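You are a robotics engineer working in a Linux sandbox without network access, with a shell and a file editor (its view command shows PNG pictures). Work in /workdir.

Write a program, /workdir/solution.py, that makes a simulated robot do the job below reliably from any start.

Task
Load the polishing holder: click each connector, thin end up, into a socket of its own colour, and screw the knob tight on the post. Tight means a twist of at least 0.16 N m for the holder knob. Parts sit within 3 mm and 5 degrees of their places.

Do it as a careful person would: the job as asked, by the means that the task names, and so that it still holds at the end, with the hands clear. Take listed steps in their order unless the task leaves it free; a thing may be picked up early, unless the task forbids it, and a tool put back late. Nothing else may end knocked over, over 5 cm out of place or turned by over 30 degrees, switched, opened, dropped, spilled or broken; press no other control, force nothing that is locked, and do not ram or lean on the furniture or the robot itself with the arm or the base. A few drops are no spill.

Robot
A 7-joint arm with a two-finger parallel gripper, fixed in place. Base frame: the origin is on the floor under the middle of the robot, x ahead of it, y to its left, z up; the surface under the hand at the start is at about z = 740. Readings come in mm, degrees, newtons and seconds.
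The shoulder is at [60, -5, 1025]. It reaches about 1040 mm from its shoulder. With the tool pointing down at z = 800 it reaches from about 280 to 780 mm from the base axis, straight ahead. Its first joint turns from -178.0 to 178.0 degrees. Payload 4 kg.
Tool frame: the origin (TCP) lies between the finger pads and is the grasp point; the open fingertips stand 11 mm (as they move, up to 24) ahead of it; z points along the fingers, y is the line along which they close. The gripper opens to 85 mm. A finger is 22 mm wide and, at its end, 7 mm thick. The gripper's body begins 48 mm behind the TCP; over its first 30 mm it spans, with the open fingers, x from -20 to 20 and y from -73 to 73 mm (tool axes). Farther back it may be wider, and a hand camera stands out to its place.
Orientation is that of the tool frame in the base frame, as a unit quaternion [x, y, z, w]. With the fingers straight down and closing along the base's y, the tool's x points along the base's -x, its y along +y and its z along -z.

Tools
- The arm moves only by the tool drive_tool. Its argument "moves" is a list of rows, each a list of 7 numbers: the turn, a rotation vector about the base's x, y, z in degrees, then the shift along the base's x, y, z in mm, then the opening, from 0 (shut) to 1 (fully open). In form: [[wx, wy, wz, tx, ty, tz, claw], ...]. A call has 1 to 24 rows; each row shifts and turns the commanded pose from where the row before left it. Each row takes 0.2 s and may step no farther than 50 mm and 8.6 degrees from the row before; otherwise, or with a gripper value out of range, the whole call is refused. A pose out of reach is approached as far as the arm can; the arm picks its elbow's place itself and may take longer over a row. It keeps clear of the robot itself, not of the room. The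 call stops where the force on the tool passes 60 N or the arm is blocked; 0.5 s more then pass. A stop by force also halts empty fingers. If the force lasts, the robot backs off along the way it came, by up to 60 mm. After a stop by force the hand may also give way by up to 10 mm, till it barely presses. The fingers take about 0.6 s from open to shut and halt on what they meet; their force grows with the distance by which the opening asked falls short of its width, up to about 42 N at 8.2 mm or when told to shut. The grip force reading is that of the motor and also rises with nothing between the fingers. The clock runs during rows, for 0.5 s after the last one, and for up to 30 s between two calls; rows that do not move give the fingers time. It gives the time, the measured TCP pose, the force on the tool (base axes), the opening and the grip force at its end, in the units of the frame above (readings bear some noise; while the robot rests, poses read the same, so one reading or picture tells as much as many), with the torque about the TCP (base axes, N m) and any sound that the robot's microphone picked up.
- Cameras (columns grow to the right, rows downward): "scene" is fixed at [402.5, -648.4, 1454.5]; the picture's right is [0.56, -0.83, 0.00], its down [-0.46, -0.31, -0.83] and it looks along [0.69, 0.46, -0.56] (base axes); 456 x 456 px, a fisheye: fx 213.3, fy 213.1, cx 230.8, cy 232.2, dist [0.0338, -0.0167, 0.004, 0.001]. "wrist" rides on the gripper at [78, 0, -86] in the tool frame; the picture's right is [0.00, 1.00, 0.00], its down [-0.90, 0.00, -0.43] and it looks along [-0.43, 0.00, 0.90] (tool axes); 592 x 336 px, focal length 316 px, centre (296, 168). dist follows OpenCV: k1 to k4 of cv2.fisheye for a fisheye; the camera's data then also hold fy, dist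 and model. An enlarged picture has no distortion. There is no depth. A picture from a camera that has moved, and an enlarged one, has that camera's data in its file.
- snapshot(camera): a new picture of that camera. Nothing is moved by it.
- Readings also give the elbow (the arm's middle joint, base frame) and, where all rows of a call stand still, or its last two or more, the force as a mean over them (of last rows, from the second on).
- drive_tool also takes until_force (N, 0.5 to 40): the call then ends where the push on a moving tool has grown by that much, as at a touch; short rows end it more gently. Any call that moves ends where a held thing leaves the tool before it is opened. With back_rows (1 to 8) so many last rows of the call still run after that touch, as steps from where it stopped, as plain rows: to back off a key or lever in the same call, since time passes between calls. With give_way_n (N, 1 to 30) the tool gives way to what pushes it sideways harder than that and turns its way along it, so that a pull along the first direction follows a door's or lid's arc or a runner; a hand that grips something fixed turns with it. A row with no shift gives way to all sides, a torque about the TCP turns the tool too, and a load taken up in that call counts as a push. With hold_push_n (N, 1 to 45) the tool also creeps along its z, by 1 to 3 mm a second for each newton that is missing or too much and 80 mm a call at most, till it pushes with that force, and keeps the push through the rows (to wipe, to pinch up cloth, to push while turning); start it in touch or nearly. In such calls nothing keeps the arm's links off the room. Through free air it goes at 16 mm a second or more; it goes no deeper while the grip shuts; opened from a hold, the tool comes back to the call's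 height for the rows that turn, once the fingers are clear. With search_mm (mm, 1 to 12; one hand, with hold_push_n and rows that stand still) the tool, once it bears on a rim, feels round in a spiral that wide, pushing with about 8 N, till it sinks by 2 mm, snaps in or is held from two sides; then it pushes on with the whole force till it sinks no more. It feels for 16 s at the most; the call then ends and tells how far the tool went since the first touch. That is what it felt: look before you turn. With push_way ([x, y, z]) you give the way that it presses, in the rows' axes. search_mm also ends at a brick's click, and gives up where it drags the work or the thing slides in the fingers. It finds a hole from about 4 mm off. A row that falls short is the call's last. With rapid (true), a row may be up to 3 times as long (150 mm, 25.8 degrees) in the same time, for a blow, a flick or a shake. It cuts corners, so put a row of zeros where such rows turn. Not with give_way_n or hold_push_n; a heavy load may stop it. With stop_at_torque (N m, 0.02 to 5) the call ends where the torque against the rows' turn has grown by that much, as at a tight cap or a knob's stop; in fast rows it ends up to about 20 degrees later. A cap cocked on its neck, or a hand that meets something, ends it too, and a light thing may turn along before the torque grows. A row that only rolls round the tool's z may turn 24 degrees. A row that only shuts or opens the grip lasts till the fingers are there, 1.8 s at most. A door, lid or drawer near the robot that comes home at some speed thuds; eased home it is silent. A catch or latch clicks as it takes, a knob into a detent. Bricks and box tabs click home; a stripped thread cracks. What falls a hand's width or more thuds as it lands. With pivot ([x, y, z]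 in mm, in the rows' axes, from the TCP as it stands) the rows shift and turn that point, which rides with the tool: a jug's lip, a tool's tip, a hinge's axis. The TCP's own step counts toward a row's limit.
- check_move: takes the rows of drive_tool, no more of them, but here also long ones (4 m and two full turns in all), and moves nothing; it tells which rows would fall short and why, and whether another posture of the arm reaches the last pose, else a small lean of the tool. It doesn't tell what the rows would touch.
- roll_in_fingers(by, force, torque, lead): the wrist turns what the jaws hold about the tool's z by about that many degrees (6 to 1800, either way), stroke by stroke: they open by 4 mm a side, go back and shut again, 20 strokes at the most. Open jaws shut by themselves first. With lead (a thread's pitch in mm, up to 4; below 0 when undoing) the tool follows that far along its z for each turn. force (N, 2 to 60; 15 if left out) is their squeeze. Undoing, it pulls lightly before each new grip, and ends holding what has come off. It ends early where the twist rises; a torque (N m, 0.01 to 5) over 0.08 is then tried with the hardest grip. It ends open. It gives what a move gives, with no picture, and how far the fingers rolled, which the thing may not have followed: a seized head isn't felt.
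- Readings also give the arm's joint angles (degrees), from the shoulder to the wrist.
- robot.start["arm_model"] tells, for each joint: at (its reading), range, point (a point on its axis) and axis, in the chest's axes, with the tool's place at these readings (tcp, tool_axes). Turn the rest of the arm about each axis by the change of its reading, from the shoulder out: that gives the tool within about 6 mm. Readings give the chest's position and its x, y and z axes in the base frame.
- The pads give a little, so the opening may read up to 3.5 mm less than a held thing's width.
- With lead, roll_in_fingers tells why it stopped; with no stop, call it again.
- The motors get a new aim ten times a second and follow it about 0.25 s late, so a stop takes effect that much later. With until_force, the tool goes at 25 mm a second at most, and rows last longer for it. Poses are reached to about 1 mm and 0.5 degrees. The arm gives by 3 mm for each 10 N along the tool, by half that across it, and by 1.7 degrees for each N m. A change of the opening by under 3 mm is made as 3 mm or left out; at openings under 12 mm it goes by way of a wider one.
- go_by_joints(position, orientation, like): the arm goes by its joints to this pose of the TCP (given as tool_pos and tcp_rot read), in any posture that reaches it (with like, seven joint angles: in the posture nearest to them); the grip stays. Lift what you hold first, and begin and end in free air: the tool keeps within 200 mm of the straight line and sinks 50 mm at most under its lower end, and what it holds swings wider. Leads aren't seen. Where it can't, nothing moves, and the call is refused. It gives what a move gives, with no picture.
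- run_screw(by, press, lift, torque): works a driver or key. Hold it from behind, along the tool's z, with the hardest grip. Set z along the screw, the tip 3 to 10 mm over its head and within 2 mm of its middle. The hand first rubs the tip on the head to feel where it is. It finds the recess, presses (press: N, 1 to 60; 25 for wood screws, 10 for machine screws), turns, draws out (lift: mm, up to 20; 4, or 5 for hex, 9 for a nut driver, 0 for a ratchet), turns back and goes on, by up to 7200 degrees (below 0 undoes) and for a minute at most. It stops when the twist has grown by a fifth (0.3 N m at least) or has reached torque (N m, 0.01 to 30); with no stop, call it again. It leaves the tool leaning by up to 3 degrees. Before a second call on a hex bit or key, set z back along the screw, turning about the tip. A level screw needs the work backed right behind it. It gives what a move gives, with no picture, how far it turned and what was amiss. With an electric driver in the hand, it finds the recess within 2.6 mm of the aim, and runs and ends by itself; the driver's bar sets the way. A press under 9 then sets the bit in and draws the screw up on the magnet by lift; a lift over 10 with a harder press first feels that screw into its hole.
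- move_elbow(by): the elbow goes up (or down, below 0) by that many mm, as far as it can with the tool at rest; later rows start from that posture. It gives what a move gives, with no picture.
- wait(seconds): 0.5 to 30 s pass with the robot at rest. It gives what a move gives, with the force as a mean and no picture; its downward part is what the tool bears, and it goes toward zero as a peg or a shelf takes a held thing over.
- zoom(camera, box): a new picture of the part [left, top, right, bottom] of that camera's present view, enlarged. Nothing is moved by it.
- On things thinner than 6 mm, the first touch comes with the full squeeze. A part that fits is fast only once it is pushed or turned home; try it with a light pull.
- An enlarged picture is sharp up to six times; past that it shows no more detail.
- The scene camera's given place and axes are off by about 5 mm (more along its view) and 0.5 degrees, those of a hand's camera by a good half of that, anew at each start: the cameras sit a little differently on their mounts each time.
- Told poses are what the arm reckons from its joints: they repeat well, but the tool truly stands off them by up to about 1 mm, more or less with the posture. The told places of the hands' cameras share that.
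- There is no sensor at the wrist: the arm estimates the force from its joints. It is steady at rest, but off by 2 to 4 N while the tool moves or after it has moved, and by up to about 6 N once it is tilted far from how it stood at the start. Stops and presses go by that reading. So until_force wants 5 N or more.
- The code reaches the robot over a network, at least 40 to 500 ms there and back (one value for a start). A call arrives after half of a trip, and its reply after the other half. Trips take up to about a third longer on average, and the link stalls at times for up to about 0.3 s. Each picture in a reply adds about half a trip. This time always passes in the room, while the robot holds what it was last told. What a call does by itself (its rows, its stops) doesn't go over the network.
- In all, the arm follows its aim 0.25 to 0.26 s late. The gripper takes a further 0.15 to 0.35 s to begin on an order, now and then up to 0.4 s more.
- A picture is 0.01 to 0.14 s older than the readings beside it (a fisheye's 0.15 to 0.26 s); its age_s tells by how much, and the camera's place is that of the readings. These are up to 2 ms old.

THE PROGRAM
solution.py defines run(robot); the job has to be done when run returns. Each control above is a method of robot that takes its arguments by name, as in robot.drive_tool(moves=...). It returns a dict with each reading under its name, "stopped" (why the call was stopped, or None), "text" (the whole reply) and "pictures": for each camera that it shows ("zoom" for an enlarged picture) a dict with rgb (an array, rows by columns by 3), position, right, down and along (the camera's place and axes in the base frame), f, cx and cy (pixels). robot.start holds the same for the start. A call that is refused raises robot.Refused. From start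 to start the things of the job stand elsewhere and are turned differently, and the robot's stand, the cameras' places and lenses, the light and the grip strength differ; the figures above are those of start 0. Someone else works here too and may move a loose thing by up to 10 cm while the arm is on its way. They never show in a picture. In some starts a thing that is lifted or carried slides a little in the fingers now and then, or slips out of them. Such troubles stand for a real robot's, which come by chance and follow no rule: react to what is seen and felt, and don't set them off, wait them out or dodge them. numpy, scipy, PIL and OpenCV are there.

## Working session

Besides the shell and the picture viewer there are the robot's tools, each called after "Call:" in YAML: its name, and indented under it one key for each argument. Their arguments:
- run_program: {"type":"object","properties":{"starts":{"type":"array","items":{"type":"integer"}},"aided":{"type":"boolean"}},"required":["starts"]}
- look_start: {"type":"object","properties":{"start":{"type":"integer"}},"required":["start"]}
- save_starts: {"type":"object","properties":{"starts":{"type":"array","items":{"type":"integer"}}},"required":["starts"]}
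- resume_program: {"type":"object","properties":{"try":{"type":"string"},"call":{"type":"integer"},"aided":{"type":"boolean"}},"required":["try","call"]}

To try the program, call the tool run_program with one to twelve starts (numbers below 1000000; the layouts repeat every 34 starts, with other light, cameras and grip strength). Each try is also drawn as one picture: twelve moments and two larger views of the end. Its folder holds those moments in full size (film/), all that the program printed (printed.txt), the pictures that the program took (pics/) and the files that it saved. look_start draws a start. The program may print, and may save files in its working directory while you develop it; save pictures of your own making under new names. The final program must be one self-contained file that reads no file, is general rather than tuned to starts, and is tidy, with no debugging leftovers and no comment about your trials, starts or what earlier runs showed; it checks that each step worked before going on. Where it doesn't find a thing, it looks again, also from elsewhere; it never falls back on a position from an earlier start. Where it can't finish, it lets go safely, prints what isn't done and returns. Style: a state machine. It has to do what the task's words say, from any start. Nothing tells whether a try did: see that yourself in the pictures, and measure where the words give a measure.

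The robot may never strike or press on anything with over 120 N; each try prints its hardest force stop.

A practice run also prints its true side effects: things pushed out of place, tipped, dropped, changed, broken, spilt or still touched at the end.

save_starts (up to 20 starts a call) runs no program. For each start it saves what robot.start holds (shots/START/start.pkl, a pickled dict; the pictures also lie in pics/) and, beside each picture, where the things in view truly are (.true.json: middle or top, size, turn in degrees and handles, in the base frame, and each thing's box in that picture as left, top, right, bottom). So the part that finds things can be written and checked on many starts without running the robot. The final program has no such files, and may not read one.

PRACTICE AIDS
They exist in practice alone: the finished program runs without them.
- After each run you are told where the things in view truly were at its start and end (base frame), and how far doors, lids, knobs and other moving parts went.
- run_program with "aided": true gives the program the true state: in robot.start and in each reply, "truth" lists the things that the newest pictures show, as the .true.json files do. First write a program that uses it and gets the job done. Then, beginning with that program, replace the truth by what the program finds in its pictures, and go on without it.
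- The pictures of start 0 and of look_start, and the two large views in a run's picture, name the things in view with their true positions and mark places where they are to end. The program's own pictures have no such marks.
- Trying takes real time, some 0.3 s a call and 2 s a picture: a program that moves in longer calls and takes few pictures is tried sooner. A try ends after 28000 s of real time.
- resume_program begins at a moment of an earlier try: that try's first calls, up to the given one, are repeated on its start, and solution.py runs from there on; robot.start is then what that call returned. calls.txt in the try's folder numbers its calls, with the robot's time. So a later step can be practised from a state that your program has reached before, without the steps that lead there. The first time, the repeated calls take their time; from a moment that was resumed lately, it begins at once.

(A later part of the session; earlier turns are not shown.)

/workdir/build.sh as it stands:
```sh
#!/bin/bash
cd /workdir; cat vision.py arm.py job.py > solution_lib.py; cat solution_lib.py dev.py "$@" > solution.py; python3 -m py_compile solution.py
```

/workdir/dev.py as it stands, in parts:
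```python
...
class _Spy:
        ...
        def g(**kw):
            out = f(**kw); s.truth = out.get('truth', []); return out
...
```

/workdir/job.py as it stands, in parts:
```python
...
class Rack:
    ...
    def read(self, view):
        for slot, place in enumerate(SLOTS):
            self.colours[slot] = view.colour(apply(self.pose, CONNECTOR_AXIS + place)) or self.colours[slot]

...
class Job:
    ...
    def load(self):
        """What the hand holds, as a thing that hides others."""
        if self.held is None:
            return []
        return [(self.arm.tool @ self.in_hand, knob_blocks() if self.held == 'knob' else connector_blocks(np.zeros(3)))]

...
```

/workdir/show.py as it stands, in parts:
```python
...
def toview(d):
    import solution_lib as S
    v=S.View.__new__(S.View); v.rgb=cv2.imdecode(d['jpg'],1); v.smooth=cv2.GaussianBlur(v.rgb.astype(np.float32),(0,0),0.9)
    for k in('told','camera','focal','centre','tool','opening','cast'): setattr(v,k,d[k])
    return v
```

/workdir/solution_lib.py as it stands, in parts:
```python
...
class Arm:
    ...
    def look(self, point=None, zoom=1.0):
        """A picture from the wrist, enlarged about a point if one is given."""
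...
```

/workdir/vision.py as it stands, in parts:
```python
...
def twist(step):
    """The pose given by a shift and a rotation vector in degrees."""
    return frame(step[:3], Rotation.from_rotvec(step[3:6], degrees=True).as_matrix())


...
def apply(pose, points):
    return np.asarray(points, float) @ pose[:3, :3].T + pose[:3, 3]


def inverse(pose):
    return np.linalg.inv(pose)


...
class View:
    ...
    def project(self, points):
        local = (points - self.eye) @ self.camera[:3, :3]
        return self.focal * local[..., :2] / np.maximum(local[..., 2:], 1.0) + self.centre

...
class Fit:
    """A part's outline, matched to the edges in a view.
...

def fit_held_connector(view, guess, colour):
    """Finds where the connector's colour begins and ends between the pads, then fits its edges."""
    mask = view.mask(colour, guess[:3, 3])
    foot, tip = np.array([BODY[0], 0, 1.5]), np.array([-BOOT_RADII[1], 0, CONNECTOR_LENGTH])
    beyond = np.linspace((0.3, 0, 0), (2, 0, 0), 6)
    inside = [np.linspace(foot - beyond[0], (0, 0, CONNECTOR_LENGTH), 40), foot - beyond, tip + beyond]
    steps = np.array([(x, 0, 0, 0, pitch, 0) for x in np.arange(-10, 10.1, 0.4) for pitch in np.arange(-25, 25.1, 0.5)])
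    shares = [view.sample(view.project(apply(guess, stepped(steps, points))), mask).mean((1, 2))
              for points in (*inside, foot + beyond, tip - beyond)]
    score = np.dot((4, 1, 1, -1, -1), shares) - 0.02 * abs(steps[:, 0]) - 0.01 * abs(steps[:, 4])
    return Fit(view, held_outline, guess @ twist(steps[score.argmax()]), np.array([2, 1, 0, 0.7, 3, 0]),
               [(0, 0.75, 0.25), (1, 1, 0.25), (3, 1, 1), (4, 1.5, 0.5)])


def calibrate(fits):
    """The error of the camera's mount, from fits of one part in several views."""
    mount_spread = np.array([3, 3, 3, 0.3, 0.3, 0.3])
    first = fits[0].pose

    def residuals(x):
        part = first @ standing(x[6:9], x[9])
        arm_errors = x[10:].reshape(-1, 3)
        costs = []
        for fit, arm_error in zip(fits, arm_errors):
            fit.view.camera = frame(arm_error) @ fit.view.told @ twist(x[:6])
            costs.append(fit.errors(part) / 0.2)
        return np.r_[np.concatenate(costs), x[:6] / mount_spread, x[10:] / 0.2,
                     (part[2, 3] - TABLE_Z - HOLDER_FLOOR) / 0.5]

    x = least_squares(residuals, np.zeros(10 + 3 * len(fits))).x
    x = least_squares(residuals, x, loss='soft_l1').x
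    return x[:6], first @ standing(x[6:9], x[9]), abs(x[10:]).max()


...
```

```bash
cd /workdir && cat job.py
```

```text
# ----------------------------------------------------------------------- job

STATIONS = [(620, 70), (620, 290), (620, -150), (470, 180), (470, -60), (750, 70)]
HIGH, CLEAR = 1060.0, 865.0               # TCP heights over the leaflets and over the parts
FOOT_CLEAR = 820.0                        # a carried part's foot passes over all parts
SOCKET_ORDER = [0, 1, 11, 2, 10, 3, 9, 4, 8, 5, 7, 6]     # far ones first: the hand leans over the near ones
CONNECTOR_AXIS = np.linspace((0, 0, 12), (0, 0, 47), 24)
SOCKET_RIM = np.array([[5.5 * x, 6.3 * y, SOCKET[2]] for x in (-1, -0.5, 0, 0.5, 1) for y in (-1, 1)])
GRIP_HEIGHT, HOVER = 13.2, 13.5
AIM_OFFSETS = [(0, 0), (0, 0), (1.2, 0), (-1.2, 0), (0, 1.2), (0, -1.2)]
LYING = frame(rotation=turn('y', 90))     # a connector's frame on a bed
RAISING_GRASP = frame((-1.5, 0, 0)) @ grasp_in_part(5.0, 65, 2 * BODY[1])
KNOB_GRIP_HEIGHT = 15.0
STROKE = 120.0
TIGHTEN_TO, TIGHT = 0.45, 0.3             # N m, as read: well over the 0.16 asked for
MOST_TROUBLES, MOST_RESCUES = 30, 10


class Rack:
    def __init__(self, pose):
        self.pose, self.colours = pose, [None] * len(SLOTS)

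    def read(self, view):
        for slot, place in enumerate(SLOTS):
            self.colours[slot] = view.colour(apply(self.pose, CONNECTOR_AXIS + place)) or self.colours[slot]

    def slots(self, *colours):
        return [slot for slot, colour in enumerate(self.colours) if colour in colours]


class Job:
    """A state machine: each state does one step, checks it and returns the next state."""

    def __init__(self, robot):
        self.arm = Arm(robot)
        self.holder, self.knob, self.racks = None, None, []
        self.socket_colours, self.filled, self.given_up = [], set(), set()
        self.held, self.in_hand, self.source = None, None, None
        self.colour, self.socket, self.misses = None, None, 0
        self.stray, self.stray_near, self.bed, self.stood, self.rescues = None, None, None, None, 0
        self.turned, self.tight = 0.0, False
        self.troubles = 0

    # ---- finding things

    def station(self, place):
        return self.arm.viewpoint(np.array([*place, TABLE_Z]), 0, 24, 480)

    def survey(self):
        """Yields a picture from one station after the other, the camera staying there."""
        for place in STATIONS:
            self.arm.travel(self.station(place), HIGH)
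            yield self.arm.look()

    def search(self, spot):
        return (guess for view in self.survey() for guess in spot(view))

    def view_of(self, point, yaw, tilt, distance, zoom):
        self.arm.travel(self.arm.viewpoint(point, yaw, tilt, distance), CLEAR)
        return self.arm.look(point, zoom)

    def load(self):
        """What the hand holds, as a thing that hides others."""
        if self.held is None:
            return []
        return [(self.arm.tool @ self.in_hand, knob_blocks() if self.held == 'knob' else connector_blocks(np.zeros(3)))]

    def fit_holder(self, view, guess, search=NEAR):
        return Fit(view, lambda eye: holder_outline(eye, self.filled), guess, ON_TABLE, search, self.load())

    def find_holder(self):
        for guess in self.search(spot_holders):
            view = self.arm.look(guess[:3, 3], 3.0)
            fit = max((self.fit_holder(view, guess @ standing((0, 0, 0), quarter), ROUGH)
                       for quarter in (0, 90 if yaw_of(guess) < 0 else -90)), key=lambda fit: fit.match)
            log('holder?', guess, fit)
            if fit.match > 0.65:
                return fit.pose
        raise Trouble('the holder was not found')

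    def check_holder(self):
        """A view from straight above the holder, wherever it now is."""
        for _ in range(2):
            view = self.view_of(self.holder[:3, 3], yaw_of(self.holder), 22, 260, 1.8)
            fit = self.fit_holder(view, self.holder)
            log('check holder', fit)
            if fit.match > 0.7:
                self.holder = fit.pose
                return view
            self.holder = self.find_holder()
        raise Trouble('the holder does not show clearly')

    def on_table(self, pose, height=0.0):
        return raised(pose, self.holder[2, 3] - HOLDER_FLOOR + height - pose[2, 3])

    def find_racks(self):
        poses = []
        for guess in self.search(spot_racks):
            if any((abs(apply(inverse(pose), guess[:3, 3])[:2]) < (45, 150)).all() for pose in poses):
                continue
            guess = self.on_table(guess, RACK_PLATE[2])
            fit = Fit(self.arm.look(guess[:3, 3], 2.2), rack_outline, guess, LEVEL, ROUGH, ())
            log('rack?', guess, fit)
            if fit.match > 0.5:
                poses.append(fit.pose)
            if len(poses) == 2:
                break
        self.racks = []
        for pose in poses:
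            view = self.view_of(pose[:3, 3], yaw_of(pose), 18, 240, 1.3)
            fits = [Fit(view, rack_outline, pose @ frame(shift * (SLOTS[1] - SLOTS[0])), LEVEL, NEAR, ())
                    for shift in range(-2, 3)]
            fit = max(fits, key=lambda fit: fit.match)
            if fit.match > 0.5:
                self.racks.append(Rack(fit.pose))
                self.racks[-1].read(view)
            log('rack', fit, self.racks[-1].colours, np.array([fit.match for fit in fits]))

    def fit_knob(self, guess, zoom, reach=6.0, freedom=LEVEL):
        view = self.arm.look(apply(guess, (0, 0, 20)), zoom)
        return Fit(view, knob_outline, guess, freedom, [(0, reach, 0.75), (1, reach, 0.75), (5, 15, 5)], ())

    def find_knob(self):
        for guess in self.search(spot_knobs):
            if gaps(guess[None, :3, 3] + (0, 0, 4), self.things(knob=False)) < 5:
                continue
            fit = self.fit_knob(self.on_table(guess), 6.0, 12.0)
            log('knob?', guess, fit)
            if fit.match > 0.6:
                return fit.pose
        return None

    def things(self, knob=True):
        """All that is known to stand on the table, each as a pose and its blocks."""
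        things = [(self.holder, holder_blocks(self.filled) + [plate_block(HOLDER_PLATE)])]
        things += [(rack.pose, rack_blocks(rack.slots(*COLOURS)) + [plate_block(RACK_PLATE)]) for rack in self.racks]
        return things + ([(self.knob, knob_blocks())] if knob and self.knob is not None else [])

    def things_of_colour(self, colour):
        sockets = [socket for socket, has in enumerate(self.socket_colours) if has == colour]
        places = [self.holder @ frame(RING[socket]) for socket in sockets if socket in self.filled]
        places += [rack.pose @ frame(SLOTS[slot]) for rack in self.racks for slot in rack.slots(colour)]
        return ([(self.holder, [block(RING[socket], SOCKET) for socket in sockets])]
                + [(place, connector_blocks(np.zeros(3))) for place in places])

    # ---- getting ready

    def prepare(self):
        """Turns the hand so that its camera is on the outer side."""
        self.arm.rise(HIGH + 60)
        self.arm.take_posture(self.station(STATIONS[0]))
        self.arm.cast = TopView(self.arm.look(), TABLE_Z).cast
        log('cast', self.arm.cast)
        return self.study_holder

    def study_holder(self):
        """Finds the holder, calibrates the camera on it and reads its colours."""
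        holder, fits = self.find_holder(), []
        for yaw, tilt in ((0, 32), (-50, 15), (50, 15), (0, 10)):
            fits.append(self.fit_holder(self.view_of(holder[:3, 3], yaw, tilt, 230, 1.8), holder, NEAR + [(2, 4, 2)]))
            if fits[-1].match < 0.7:
                raise Trouble('the holder is not where it was')
        mount, holder, disagreement = calibrate(fits)
        log('mount', mount, holder, disagreement, np.array([fit.match for fit in fits]))
        if disagreement > 1.0:
            raise Trouble('the views of the holder disagree')
        readings = [[fit.view.colour(apply(holder, SOCKET_RIM + place), COLOURS, None) for fit in fits] for place in RING]
        self.socket_colours = [max(COLOURS, key=reading.count) for reading in readings]
        log(self.socket_colours)
        self.holder, self.arm.mount_error = holder, twist(mount)
        self.find_racks()
        self.knob = self.find_knob()
        return self.choose

    def take_stock(self):
        """Looks anew where the holder and the racks are and what is in the racks."""
        self.arm.grip(FULL_OPENING)
        self.check_holder()
        if self.open_sockets():
            self.find_racks()
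        return self.choose

    def open_sockets(self):
        return [socket for socket in SOCKET_ORDER if socket not in self.filled | self.given_up]

    def choose(self):
        """A connector that is missing from the racks comes first, since it may lie in the way."""
        wanted = [self.socket_colours[socket] for socket in self.open_sockets()]
        for self.colour in COLOURS:
            if wanted.count(self.colour) > sum(len(rack.slots(self.colour)) for rack in self.racks):
                return self.find_stray
        if not wanted:
            return self.inspect
        self.colour = wanted[0]
        return self.pick_from_rack

    # ---- connectors

    def connector_grasp(self, connector):
        self.socket = next(socket for socket in self.open_sockets() if self.socket_colours[socket] == self.colour)
        ends = connector, self.holder @ frame(RING[self.socket])

        def grasp(tilt):
            return grasp_in_part(GRIP_HEIGHT, tilt, 2 * BODY[1])

        return grasp(self.arm.easiest_tilt(lambda tilt: [raised(end, 40) @ grasp(tilt) for end in ends],
                                           range(4, 30, 2), 10))

    def take_connector(self, connector, grasp):
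        self.arm.go(connector @ grasp, stride=10, until_force=12)
        if not 8.2 < self.arm.grip(0) < 11:
            raise Trouble('the fingers did not get the connector')
        self.held, self.in_hand = 'connector', inverse(self.arm.tool) @ connector
        self.source, self.misses = connector, 0
        return self.carry_connector

    def pick_from_rack(self):
        arm = self.arm
        rack, slot = next((rack, slot) for rack in self.racks for slot in rack.slots(self.colour))
        connector = rack.pose @ frame(SLOTS[slot])
        grasp = self.connector_grasp(connector)
        arm.asked_opening = 20
        arm.travel(raised(connector, 45) @ grasp, CLEAR)
        view = arm.look(connector[:3, 3], 1.5)
        fit = Fit(view, rack_outline, rack.pose, LEVEL, NEAR, ())
        log('pick', self.colour, self.socket, fit, arm.reading['joint angles'], rack.colours)
        if fit.match < 0.5 or view.colour(apply(fit.pose, CONNECTOR_AXIS + SLOTS[slot])) != self.colour:
            raise Trouble('the connector is not where it was')
        rack.pose, rack.colours[slot] = fit.pose, None
        return self.take_connector(rack.pose @ frame(SLOTS[slot]), grasp)

    def carry(self, place):
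        """Takes the held part to above a place, high enough to pass over all others."""
        arm = self.arm
        self.arm.travel(raised(place, FOOT_CLEAR - place[2, 3]) @ inverse(self.in_hand),
                        FOOT_CLEAR + arm.aim[2, 3] - apply(arm.aim, self.in_hand[:3, 3])[2])
        if arm.opening < 3:
            raise Trouble('the part has slipped out')

    def carry_to_holder(self, place):
        """Carries the held part to above a place on the holder, and follows the holder if it was moved."""
        for _ in range(3):
            self.carry(place())
            fit = self.fit_holder(self.arm.look(self.holder[:3, 3], 1.3), self.holder)
            log(' holder', fit)
            if fit.match > 0.65:
                self.holder = fit.pose
                return
            self.holder = self.find_holder()
        raise Trouble('the holder does not show clearly')

    def socket_pose(self):
        return self.holder @ frame(RING[self.socket])

    def carry_connector(self):
        self.carry_to_holder(self.socket_pose)
        return self.aim_connector

    def measure_connector(self):
        """Updates how the connector sits in the fingers; returns whether it has slid."""
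        expected = self.arm.tool @ self.in_hand
        fit = fit_held_connector(self.arm.look(apply(expected, (0, 0, 25)), 3.3), expected, self.colour)
        shift, spin = difference(expected, fit.pose)
        log(' hover', fit.id, shift, spin, round(fit.match, 2), self.arm.opening, self.arm.reading['gripper_force'], true_near(self.arm, fit.pose, 'connector'))
        if fit.match < 0.6:
            raise Trouble('the connector does not show clearly in the fingers')
        self.in_hand = inverse(self.arm.tool) @ fit.pose
        return np.linalg.norm(shift) > 2.0 or np.linalg.norm(spin) > 3.0

    def aim_connector(self):
        """Measures the connector just over its socket, where the socket's floor sets off its foot."""
        arm = self.arm
        eye = apply(inverse(self.in_hand) @ arm.mount, (0, 0, 0))
        hover = self.socket_pose() @ frame((eye[0] / eye[2] * (HOVER + 1.5 - SOCKET[2]) - BODY[0], 0, HOVER))
        arm.go(raised(hover, FOOT_CLEAR - hover[2, 3]) @ inverse(self.in_hand))
        arm.go(hover @ inverse(self.in_hand), stride=10, until_force=8)
        return self.gauge_connector if self.measure_connector() else self.push_connector

    def gauge_connector(self):
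        """One picture leaves open how far the foot is from the camera; a touch on the holder's plate tells."""
        arm = self.arm
        self.misses += 1
        if self.misses >= len(AIM_OFFSETS):
            return self.lay_connector
        self.carry_to_holder(lambda: self.holder @ frame((-50, np.copysign(50, RING[self.socket][1]), 0)))
        self.measure_connector()
        corner = self.holder @ frame((-50, np.copysign(50, RING[self.socket][1]), 0))
        arm.go(raised(corner, 25) @ inverse(self.in_hand), stride=10, until_force=8)
        if not arm.touch_down(36):
            raise Trouble('the connector did not touch the plate')
        connector = arm.tool @ self.in_hand
        sight = connector[:3, 3] - apply(arm.tool @ arm.mount, (0, 0, 0))
        self.in_hand = inverse(arm.tool) @ frame(sight * (corner[2, 3] - connector[2, 3]) / sight[2]) @ connector
        log(' gauge', corner[2, 3] - connector[2, 3])
        arm.go(raised(arm.aim, 12))
        self.measure_connector()
        hand = inverse(self.in_hand)
        lowest = apply(hand, [(x, 0, fingertip(arm.opening)) for x in (-11, 11)])[:, 2].min()
        if not (10 < lowest < 22 and -5 < np.degrees(np.arcsin(hand[0, 2])) < 33):
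            return self.lay_connector
        self.carry(self.socket_pose())
        return self.aim_connector

    def push_connector(self):
        """Pushes in small steps, keeping the side force low, till the connector clicks."""
        arm, socket = self.arm, self.socket_pose()
        arm.go(socket @ frame((*AIM_OFFSETS[self.misses], HOVER - 2)) @ inverse(self.in_hand), stride=5)
        rest = arm.force
        inward = -turn('z', bearing_of(socket))[:, 0]
< truncated lines 310-351 >
...ws, self.survey()):
            places = sorted(spot_strays(view, self.colour, known), key=lambda place: np.linalg.norm(place - near))
            log('strays?', *places)
            for place in places:
                if np.linalg.norm((place - near)[:2]) > 350 or any(np.linalg.norm(place - old) < 25 for old in tried):
                    continue
                tried.append(place)
                bearing = np.degrees(np.arctan2(place[1], place[0]))
                views = [self.view_of(place, bearing + yaw, tilt, 260, 2.2)
                         for yaw, tilt in ((0, 25), (0, 46), (-70, 0), (0, 6), (70, 0))]
                keep('carve', views, self.colour, place, self.things(), self.arm.robot.truth)
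                found = carve_connector(views, self.colour, place, self.things())
                log('carved', found, found and true_near(self.arm, frame(found[0] + found[1] * 24.6), 'connector', 0))
                if found:
                    return found
        return None

    def find_stray(self):
        self.arm.grip(FULL_OPENING)
        self.rescues += 1
        self.stray = self.locate_stray() if self.rescues <= MOST_RESCUES else None
        if self.stray is None:
            if self.rescues > 2:
                self.given_up.add([s for s in self.open_sockets() if self.socket_colours[s] == self.colour][-1])
                self.rescues = 0
            raise Trouble(f'a {self.colour} connector was not found')
        foot, way = self.stray
        self.stray_near = foot
        if self.stood is not None and way[2] > 0.95 and np.linalg.norm(foot - self.stood[:3, 3]) < 15:
            return self.pick_from_table
        if (self.bed is not None and way @ self.bed[:3, 0] > 0.94 and abs(way[2]) < 0.15
                and np.linalg.norm(foot - self.bed[:3, 3]) < 25):
            return self.stand_connector
        return self.fetch_stray

    def find_bed(self):
        arm = self.arm
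        for bed in spot_beds(list(itertools.islice(self.survey(), 5))):
            poses = bed @ LYING @ RAISING_GRASP, bed @ RAISING_GRASP, bed @ grasp_in_part(0, 0, 9)
            if 50 < abs(yaw_of(bed) - bearing_of(bed)) < 110 and not any(arm.strain(pose) for pose in poses):
                log('bed', bed)
                return self.on_table(bed)
        raise Trouble('there is no room to put a connector down')

    def stray_grasp(self, foot, way):
        """The pose and opening that take a stray connector with most room around the fingers."""
        things = [(raised(pose, -1.0), blocks) for pose, blocks in self.things()]
        bearing = np.degrees(np.arctan2(foot[1], foot[0]))
        heading = np.degrees(np.arctan2(way[1], way[0]))
        yaws = heading + np.arange(0, 360, 45 if abs(way[2]) > 0.9 else 180)
        choices = []
        for yaw, tilt, lean, along, depth, opening in itertools.product(
                yaws, (0, 12, -12, 24, -24), (0, 10, -10), range(2, 44, 5), (3.0, 1.5), (18, 13)):
            aside = abs((yaw - bearing + 180) % 360 - 180)
            axes = hand_axes(yaw, tilt) @ turn('x', lean)
            dip = 11 * abs(axes[2, 0]) + opening / 2 * abs(axes[2, 1])
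            tip = foot + way * along + (0, 0, dip - depth)
            tip[2] = max(tip[2], self.on_table(np.eye(4))[2, 3] + 0.7 + dip)
            pose = frame(tip - axes[:, 2] * fingertip(opening), axes)
            cost = (0.1 * abs(tilt) + 0.5 * abs(lean) + 0.15 * abs(along - 12) + 2 * (3 - depth) + 0.3 * (18 - opening)
                    + 0.01 * aside + 0.2 * self.arm.strain(raised(pose, 40)) + np.random.uniform(0, self.rescues - 1))
            if aside < 140:
                choices.append((cost, pose, opening))
        best = (np.inf, None, None)
        for cost, pose, opening in sorted(choices, key=lambda choice: choice[0]):
            if cost >= best[0]:
                break
            points = apply(pose, hand_points(opening))
            points = np.vstack([points + (0, 0, height) for height in (0, 12, 24)])
            room = gaps(points[points[:, 2] < FOOT_CLEAR - 5], things).min()
            if cost + 6 * max(0, 1.7 - room) < best[0]:
                best = cost + 6 * max(0, 1.7 - room), pose, opening, room
        log('grasp', best[0], best[1], best[1][:3, 2], best[2:])
        return best[1:3]

    def fetch_stray(self):
        arm, (foot, way) = self.arm, self.stray
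        if self.bed is None:
            self.bed = self.find_bed()
        grasp, arm.asked_opening = self.stray_grasp(foot, way)
        arm.travel(raised(grasp, 70), CLEAR)
        touched = arm.touch_down(70)
        log(' down', touched, arm.tool[2, 3] - grasp[2, 3])
        if touched:
            arm.go(raised(arm.aim, 1))
        if not 3 < arm.grip(0) < 13:
            raise Trouble('the fingers did not get the stray connector')
        across = np.cross(way, np.cross(grasp[:3, 1], way))
        across /= np.linalg.norm(across)
        self.held = 'stray'
        self.in_hand = inverse(arm.tool) @ frame(foot, np.array([np.cross(across, way), across, way]).T)
        arm.go(raised(arm.aim, 70), stride=10, until_force=10)
        return self.lay_connector

    def lay_connector(self):
        """Lays the held connector on the bed, as level as the hand can hold it."""
        arm = self.arm
        self.held = 'stray'
        if self.bed is None:
            self.bed = self.find_bed()
        way = self.in_hand[:3, 2]
        backward = way[0] < 0
        tilt = np.clip(np.degrees(np.arctan2(way[2], way[0] if not backward else -way[0])), -25, 25)
        axes = hand_axes(yaw_of(self.bed) + 180 * backward, -tilt if backward else tilt)
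        ends = apply(self.in_hand, [(0, 0, 0), (0, 0, CONNECTOR_LENGTH)]) @ axes.T
        lowest = min(ends[:, 2].min() - BODY[1], axes[2, 2] * fingertip(arm.opening) - 11 * abs(axes[2, 0]))
        pose = frame(self.bed[:3, 3] - (*ends[0, :2], lowest), axes)
        arm.travel(raised(pose, 12), pose[2, 3] + FOOT_CLEAR - TABLE_Z)
        if arm.opening < 3:
            raise Trouble('the part has slipped out')
        arm.touch_down(22)
        arm.go(raised(arm.aim, 1))
        log(' laid', backward, tilt, arm.tool[2, 3] - pose[2, 3], arm.opening)
        self.held, self.stray_near = None, self.bed[:3, 3]
        arm.grip(20)
        arm.rise(CLEAR)
        return self.find_stray

    def stand_connector(self):
        """Takes the lying connector with the hand leaning over its boot, and sets it on its foot."""
        arm, (foot, way) = self.arm, self.stray
        place = self.on_table(standing(foot, np.degrees(np.arctan2(way[1], way[0]))))
        lying = raised(place, 4) @ LYING
        arm.asked_opening = 22
        arm.travel(raised(lying, 8) @ RAISING_GRASP, CLEAR)
        if arm.touch_down(14):
            arm.go(raised(arm.aim, 1))
        if not 6 < arm.grip(0) < 11:
            raise Trouble('the fingers did not get the stray connector')
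        self.held, self.in_hand = 'stray', inverse(arm.tool) @ lying
        wide = arm.opening > 8.2
        log(' raising', arm.opening, apply(inverse(lying), arm.tool[:3, 3]) - RAISING_GRASP[:3, 3], arm.reading['joint angles'])
        arm.go(raised(arm.aim, 60), raised(place, 60) @ inverse(self.in_hand), raised(place, 10) @ inverse(self.in_hand))
        if not arm.touch_down(18):
            raise Trouble('the connector did not touch the table')
        log(' standing', apply(inverse(place) @ arm.tool, self.in_hand[:3, 3]), arm.reading['joint angles'])
        arm.unload()
        self.held, self.stray_near = None, place[:3, 3]
        self.stood = place if wide else place @ standing((0, 0, 0), -np.copysign(90, yaw_of(place) - bearing_of(place)))
        arm.grip(30)
        arm.go(raised(arm.aim, 70), frame(place[:3, 3] + (0, 0, 130), hand_axes(yaw_of(place), 10)))
        return self.find_stray

    def pick_from_table(self):
        arm, (foot, way) = self.arm, self.stray
        connector = self.on_table(standing(foot + 20 * way, yaw_of(self.stood)))
        grasp = self.connector_grasp(connector)
        arm.asked_opening = 20
        arm.travel(raised(connector, 45) @ grasp, CLEAR)
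        fit = Fit(arm.look(apply(connector, (0, 0, 25)), 4.0), connector_outline, connector, LEVEL,
                  [(0, 3, 0.3), (1, 3, 0.3), (5, 10, 5)], ())
        log('pick standing', connector, fit)
        self.stood = self.bed = None
        return self.take_connector(fit.pose if fit.match > 0.5 else connector, grasp)

    # ---- the knob

    def knob_on_post(self):
        height = max(POST_SHOULDER, THREAD_START - THREAD_PITCH * self.turned / 360)
        return standing(apply(self.holder, (0, 0, height)), bearing_of(self.holder))

    def knob_is_on_post(self):
        return self.turned > 0 and self.fit_knob(self.knob_on_post(), 4.0, freedom=ON_TABLE).match > 0.6

    def pick_knob(self):
        arm, knob = self.arm, self.find_knob() if self.knob is None else self.knob
        self.knob, self.turned = None, 0.0
        if knob is None:
            raise Trouble('the knob was not found')

        def grasp(knob, tilt):
            return standing(knob[:3, 3], bearing_of(knob)) @ grasp_in_part(KNOB_GRIP_HEIGHT, tilt, 2 * KNOB_RADIUS)

        post = self.knob_on_post()
        tilt = arm.easiest_tilt(lambda tilt: [raised(grasp(end, tilt), 40) for end in (knob, post)], range(10, 32, 2), 12)
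        arm.asked_opening = 50
        arm.travel(raised(grasp(knob, tilt), 55), CLEAR)
        for _ in range(2):
            fit = self.fit_knob(knob, 3.0)
            log('knob', tilt, fit)
            if fit.match < 0.55:
                raise Trouble('the knob is not where it was')
            knob = fit.pose
            arm.go(grasp(knob, tilt), stride=10, until_force=12)
        if not 27 < arm.grip(0) < 35:
            raise Trouble('the fingers did not get the knob')
        self.held, self.in_hand = 'knob', inverse(arm.tool) @ standing(knob[:3, 3], bearing_of(knob))
        self.source = arm.tool @ self.in_hand
        return self.set_knob

    def set_knob(self):
        """Sets the knob over the end of the post, the hand turned back for the first stroke."""
        arm = self.arm

        def post():
            return standing(apply(self.holder, (0, 0, POST_TOP)), bearing_of(self.holder) + STROKE / 2)

        self.carry_to_holder(post)
        knob = arm.tool @ self.in_hand
        fit = self.fit_knob(knob, 3.0, freedom=np.array([3, 1, 0, 0, 0, 15]))
        log(' held knob', fit.id, fit.step, fit.match, true_near(arm, knob, 'knob', 14))
        arm.go(raised(post(), 3) @ inverse(self.in_hand), stride=10, until_force=8)
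        arm.touch_down(14)
        foot = apply(inverse(post()) @ arm.tool, self.in_hand[:3, 3])
        log(' set', foot)
        if not -5.5 < foot[2] < -1.5:
            raise Trouble('the knob did not go over the post')
        self.held = None
        return self.screw_knob

    def swing(self, degrees, **options):
        """Turns the hand about the post; clockwise it follows the thread down."""
        arm, rows = self.arm, []
        count = int(np.ceil(max(abs(degrees) / 8, 1)))
        spin, radius = (0, 0, degrees / count), arm.aim[:3, 3] - self.holder[:3, 3]
        for _ in range(count):
            turned = turn('z', spin[2]) @ radius
            rows.append(arm.row(turned - radius + (0, 0, THREAD_PITCH * min(0, spin[2]) / 360), spin))
            radius = turned
        return arm.drive(rows + [arm.row()] * 2, **options)

    def regrip_knob(self, then=None):
        """Goes back with open fingers and takes the knob again, as upright as the arm's reach allows."""
        arm, knob = self.arm, self.knob_on_post()

        def grasp(yaw, tilt):
            return knob @ standing((0, 0, 0), yaw) @ grasp_in_part(KNOB_GRIP_HEIGHT, tilt, 2 * KNOB_RADIUS)

        tilt = arm.easiest_tilt(lambda tilt: [grasp(side * STROKE / 2, tilt) for side in (-1, 0, 1)], range(0, 32, 2), 0)
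        arm.grip(42)
        if arm.aim[2, 3] > CLEAR:
            arm.travel(raised(grasp(STROKE / 2, tilt), 25), CLEAR)
        else:
            self.swing(yaw_of(knob) + STROKE / 2 - hand_yaw(arm.aim))
        arm.go(grasp(STROKE / 2, tilt), stride=10)
        if not 27 < arm.grip(0) < 35:
            raise Trouble('the knob is not on the post')
        return then or self.screw_knob

    def screw_knob(self):
        arm = self.arm
        start = hand_yaw(arm.tool)
        stopped = self.swing(-STROKE, stop_at_torque=0.35)
        self.turned += start - hand_yaw(arm.tool)
        if stopped: log(' stroke', round(self.turned), stopped)
        if self.turned > 360 * (THREAD_START - POST_SHOULDER) / THREAD_PITCH + 900:
            self.turned = 0.0
            raise Trouble('the knob does not take the thread')
        return self.regrip_knob(self.tighten_knob if stopped else self.screw_knob)

    def tighten_knob(self):
        """Turns on by degrees; the twist is what the wrist is rid of when the fingers open."""
        arm = self.arm
        rest = arm.steady_torque()
        trace = []
        for _ in range(25):
            self.swing(-1.0)
            self.turned += 1.0
            trace.append(arm.torque - rest)
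            if arm.torque - rest > TIGHTEN_TO:
                break
        loaded = arm.steady_torque()
        arm.grip(42)
        given = loaded - arm.steady_torque()
        log(' tighten', np.array(trace), given, truth(arm, 'holder'))
        self.tight = given > TIGHT
        return self.finish if self.tight else self.regrip_knob

    # ---- troubles and the end

    def clear_hand(self):
        """Notes a part that has slipped out, lets go of what is not meant to be held, and rises."""
        arm = self.arm
        if self.held and arm.opening < 3:
            self.held, self.stray_near = None, arm.tool[:3, 3]
        if not self.held and arm.asked_opening == 0:
            arm.grip(max(13, arm.opening + 5))
        arm.rise(CLEAR + 20)
        if abs(arm.reading['joint angles'][0] - bearing_of(arm.tool)) > 80:
            arm.rise(HIGH)
            arm.take_posture(self.station(STATIONS[0]))

    def recover(self):
        if self.troubles > MOST_TROUBLES:
            return self.finish
        self.clear_hand()
        if self.holder is None:
            return self.prepare
        return {None: self.take_stock, 'connector': self.gauge_connector,
                'stray': self.lay_connector, 'knob': self.set_knob}[self.held]

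    def finish(self):
        self.clear_hand()
        self.arm.rise(CLEAR + 80)
        return None


def run(robot):
    job = Job(robot)
    state = job.prepare
    while state:
        try:
            state = state()
        except (Trouble, robot.Refused) as trouble:
            log('TROUBLE', state.__name__, trouble, job.arm.reading['clock'], job.arm.reading['tool_pos'], job.arm.reading['joint angles'], job.arm.opening)
            job.troubles += 1
            state = None if job.troubles > 8 else job.recover
    log('END', len(job.filled), job.tight, job.arm.reading['clock'])
```

```bash
cd /workdir && sed -n 300,356p job.py; cat show.py
```

```text
            return self.lay_connector
        self.carry(self.socket_pose())
        return self.aim_connector

    def push_connector(self):
        """Pushes in small steps, keeping the side force low, till the connector clicks."""
        arm, socket = self.arm, self.socket_pose()
        arm.go(socket @ frame((*AIM_OFFSETS[self.misses], HOVER - 2)) @ inverse(self.in_hand), stride=5)
        rest = arm.force
        inward = -turn('z', bearing_of(socket))[:, 0]
        arm.touch_down(14)
        trace = []
        for _ in range(14):
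            load, height = arm.force - rest, apply(inverse(socket) @ arm.tool, self.in_hand[:3, 3])[2]
            trace.append('%.1f@%.1f' % (load[2], height))
            if arm.heard('snap', 'click') or load[2] > 32 or (load[2] > 11 and height > 8.3) or height < -3:
                break
            arm.drive([arm.row(0.7 * inward + (*np.clip(0.25 * load[:2], -1, 1), -3)), arm.row(), arm.row()])
        clicked = arm.heard('snap', 'click')
        log(' push', clicked, *trace, load)
        arm.unload()
        if not clicked:
            return self.gauge_connector
        self.held = None
        self.filled.add(self.socket)
        self.rescues = 0
        arm.grip(13)
        arm.go(raised(arm.aim, 42), stride=14)
        return self.choose

    def inspect(self):
        """Each socket that has clicked must show its connector."""
        self.arm.asked_opening = FULL_OPENING
        views = [self.check_holder(), self.view_of(self.holder[:3, 3], yaw_of(self.holder), 8, 260, 1.8)]
        empty = {socket for socket in self.filled if all(
            view.colour(apply(self.holder, CONNECTOR_AXIS + RING[socket])) != self.socket_colours[socket]
            for view in views)}
        log('inspect', empty)
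        self.filled -= empty
        if empty:
            raise Trouble('a connector is missing from its socket')
        return self.regrip_knob if self.knob_is_on_post() else self.pick_knob

    # ---- a connector that was dropped

    def locate_stray(self):
        """Yields the foot and direction of what looks like the missing connector."""
        known, tried = self.things_of_colour(self.colour), []
        near = self.holder[:3, 3] if self.stray_near is None else self.stray_near
        close_views = (self.view_of(np.array([*place[:2], TABLE_Z]), 0, 22, 300, zoom)
                       for place, zoom in ((near, 1.0), (self.holder[:3, 3], 1.8)))
        for view in itertools.chain(close_views, self.survey()):
            places = sorted(spot_strays(view, self.colour, known), key=lambda place: np.linalg.norm(place - near))
            log('strays?', *places)
            for place in places:
                if np.linalg.norm((place - near)[:2]) > 350 or any(np.linalg.norm(place - old) < 25 for old in tried):
                    continue
"""show.py rundir id id ... [-c cols] [-raw]: draws fits into v/m.png"""
import pickle,sys,cv2,numpy as np,glob
def load(run):
    if not run.startswith('runs') and not run.startswith('/'): run=glob.glob(f'/workdir/runs/{int(run):03d}_*')[0]
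    out=[];f=open(run+'/fits.pkl','rb')
    while True:
        try: out.append(pickle.load(f))
        except EOFError: return out
def draw(d,raw=False,gain=1):
    im=cv2.imdecode(d['jpg'],1)[...,::-1].copy()
    if gain!=1: im=(255*(im/255)**(1/gain)).astype(np.uint8)
    if not raw:
      for Q,c in((d['model'],(0,0,255)),(d['found'],(0,255,255))):
        for u in Q: cv2.circle(im,tuple((u*16).astype(int).tolist()),12,c,-1,cv2.LINE_AA,4)
    cv2.putText(im,f"#{d['id']} {d['match']:.2f}",(4,16),0,.5,(255,0,255),1)
    return im
def sheet(ims,cols=2,name='/workdir/v/m.png'):
    ims=list(ims)
    while len(ims)%cols: ims.append(0*ims[0])
    cv2.imwrite(name,np.vstack([np.hstack(ims[i:i+cols]) for i in range(0,len(ims),cols)]))
if __name__=='__main__':
    D=load(sys.argv[1]); sheet([draw(D[int(k)],'-raw' in sys.argv) for k in sys.argv[2:] if k[0]!='-'])
def toview(d):
    import solution_lib as S
    v=S.View.__new__(S.View); v.rgb=cv2.imdecode(d['jpg'],1); v.smooth=cv2.GaussianBlur(v.rgb.astype(np.float32),(0,0),0.9)
    for k in('told','camera','focal','centre','tool','opening','cast'): setattr(v,k,d[k])
    return v
```

View /workdir/v/m.png

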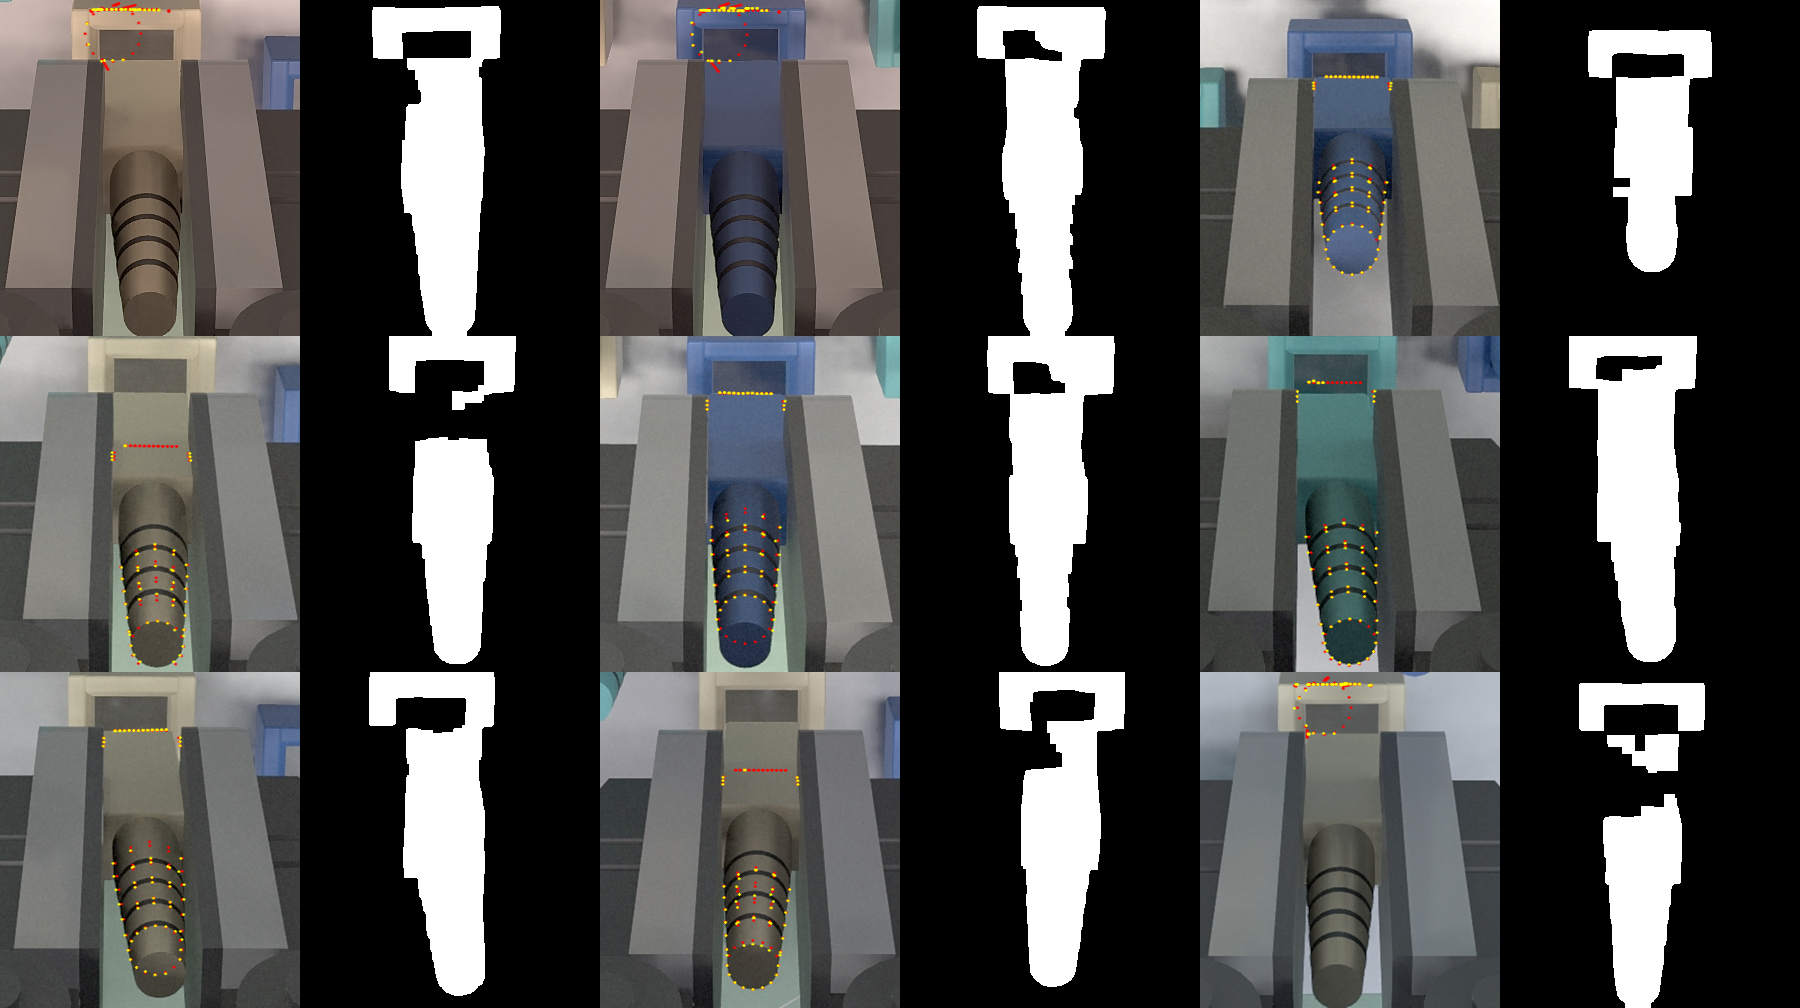

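```bash
cd /workdir && python3 - <<'E'
import re
s=open('vision.py').read()
a=s.index('def fit_held_connector'); b=s.index('def calibrate')
s=s[:a]+'''def fit_held_connector(view, guess):
    """Looks for the connector where it was gripped, then wherever it may have slid between the pads."""
    best = None
    for pitch, shift in sorted(itertools.product(range(-24, 25, 4), range(-12, 13, 4)), key=lambda start: np.hypot(*start)):
        fit = Fit(view, held_outline, guess @ twist([shift, 0, 0, 0, pitch, 0]), np.array([2, 1, 0, 0.7, 3, 0]),
                  [(0, 2, 0.25), (1, 1, 0.25), (3, 1, 1), (4, 2, 0.5)])
        if best is None or fit.count > best.count:
            best = fit
        if fit.match > 0.88 and fit.count > 50:
            return fit
    return best


'''+s[b:]
open('vision.py','w').write(s)
s=open('job.py').read()
s=s.replace("fit_held_connector(self.arm.look(apply(expected, (0, 0, 25)), 3.3), expected, self.colour)","fit_held_connector(self.arm.look(apply(expected, (0, 0, 25)), 3.3), expected)")
open('job.py','w').write(s)
E
./build.sh; cat > t2.py <<'E'
from show import *
from solution_lib import *
import time,sys
np.set_printoptions(precision=2,suppress=True,linewidth=200)
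out=[];t0=time.time();ims=[];rng=np.random.default_rng(0);P=[]
for run in sorted(glob.glob('runs/013*')+glob.glob('runs/015*')):
  for d in load(run):
    if d['kind']=='held_outline':
        v=toview(d)
        f=fit_held_connector(v,d['guess']); r=inverse(d['guess'])@f.pose
        out.append([*r[:3,3],*Rotation.from_matrix(r[:3,:3]).as_rotvec(degrees=True),f.match,f.count])
        if abs(out[-1][0])>1 or abs(out[-1][4])>1 or f.match<.88: print(run,d['id'],np.array(out[-1]))
        if rng.random()<.25:
            st=np.array([rng.uniform(-3,3),0,rng.uniform(0,7),0,rng.uniform(-10,10),0])
            t=time.time();g=fit_held_connector(v,f.pose@twist(st))
            pts=np.array([[3.65,0,1.5],[0,0,49.3]])
            e=(v.project(apply(g.pose,pts))-v.project(apply(f.pose,pts)))[:,1]/f.scale
            print('   pert',st,'->',e,round(g.match,2),g.count,round(time.time()-t,1))
out=np.array(out); print(len(out),out.mean(0),out.std(0),out.min(0),out.max(0),time.time()-t0,sep='\n')
E
python3 t2.py
```

```text
   pert [-2.9   0.    5.69  0.    8.26  0.  ] -> [0.02 0.34] 0.91 72 1.0
   pert [2.14 0.   0.24 0.   4.59 0.  ] -> [0.   0.01] 0.99 78 0.1
   pert [ 2.18  0.    3.79  0.   -4.01  0.  ] -> [0.01 0.25] 0.99 76 0.3
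   pert [-2.25  0.    4.69  0.    2.94  0.  ] -> [0.01 0.32] 0.96 74 0.2
runs/013_start12 12 [ 1.35  0.12  0.   -1.04 -0.02  0.    0.99 81.  ]
   pert [ 1.33  0.    3.68  0.   -3.8   0.  ] -> [0.01 0.25] 0.97 77 0.3
   pert [0.74 0.   0.59 0.   6.65 0.  ] -> [0.   0.04] 0.99 78 0.1
   pert [ 2.26  0.    0.41  0.   -3.28  0.  ] -> [-2.88  0.02] 0.95 78 0.1
   pert [-0.3   0.    5.57  0.   -5.39  0.  ] -> [-3.31  0.18] 0.89 73 0.3
   pert [-0.57  0.    1.39  0.   -8.18  0.  ] -> [0.   0.11] 0.99 80 0.2
   pert [ 2.65  0.    2.56  0.   -7.89  0.  ] -> [0.   0.15] 1.0 82 0.8
   pert [1.37 0.   6.49 0.   9.36 0.  ] -> [10.28 -5.65] 0.89 73 1.5
   pert [2.18 0.   6.87 0.   9.14 0.  ] -> [10.45 -5.25] 0.87 71 4.7
   pert [2.84 0.   6.23 0.   6.45 0.  ] -> [0.01 0.43] 0.95 73 0.1
   pert [ 1.81  0.    6.46  0.   -4.68  0.  ] -> [0.02 0.45] 0.9 71 0.3
   pert [ 1.39  0.    4.3   0.   -9.43  0.  ] -> [0.01 0.29] 0.92 73 0.7
   pert [1.55 0.   3.59 0.   8.58 0.  ] -> [0.   0.24] 0.97 75 0.7
   pert [ 2.05  0.    0.47  0.   -3.11  0.  ] -> [0.   0.02] 0.99 78 0.1
   pert [ 2.33  0.    1.58  0.   -7.51  0.  ] -> [0.   0.09] 0.99 81 0.2
   pert [-0.56  0.    6.37  0.   -9.14  0.  ] -> [0.02 0.53] 0.95 71 1.0
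   pert [-0.81  0.    0.55  0.    3.05  0.  ] -> [0.   0.04] 1.0 78 0.1
   pert [ 2.19  0.    0.42  0.   -2.38  0.  ] -> [-0.    0.03] 0.97 75 0.1
   pert [2.28 0.   5.69 0.   3.36 0.  ] -> [0.02 0.42] 0.97 71 0.1
   pert [-2.15  0.    4.69  0.    4.29  0.  ] -> [ 0.   -3.32] 0.91 72 0.3
   pert [-0.63  0.    6.37  0.    1.23  0.  ] -> [0.02 0.48] 0.95 71 0.1
   pert [ 0.16  0.    3.66  0.   -8.22  0.  ] -> [0.01 4.3 ] 0.89 57 0.3
   pert [1.64 0.   6.85 0.   1.8  0.  ] -> [0.01 0.5 ] 0.92 71 0.1
   pert [1.04 0.   1.37 0.   1.55 0.  ] -> [0.  0.1] 0.97 75 0.1
   pert [-0.    0.    5.21  0.   -6.46  0.  ] -> [0.01 0.33] 0.91 75 0.8
   pert [ 1.36  0.    0.61  0.   -2.1   0.  ] -> [0.   0.03] 0.99 81 0.1
   pert [-2.56  0.    0.49  0.    7.38  0.  ] -> [0.   0.02] 0.96 79 0.1
   pert [1.04 0.   2.23 0.   4.22 0.  ] -> [0.   0.15] 0.97 75 0.2
   pert [0.47 0.   1.38 0.   6.16 0.  ] -> [0.  0.1] 0.97 73 0.2
   pert [ 2.78  0.    5.61  0.   -0.37  0.  ] -> [0.02 0.43] 0.92 71 0.1
148
[-0.05 -0.07 -0.   -0.05  0.07 -0.    0.99 78.33]
[0.33 0.45 0.   0.86 0.13 0.   0.01 2.65]
[-0.78 -1.08 -0.   -1.76 -0.28 -0.    0.94 71.  ]
[ 1.35  0.86  0.    1.38  0.47  0.    1.   82.  ]
25.495484113693237
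```

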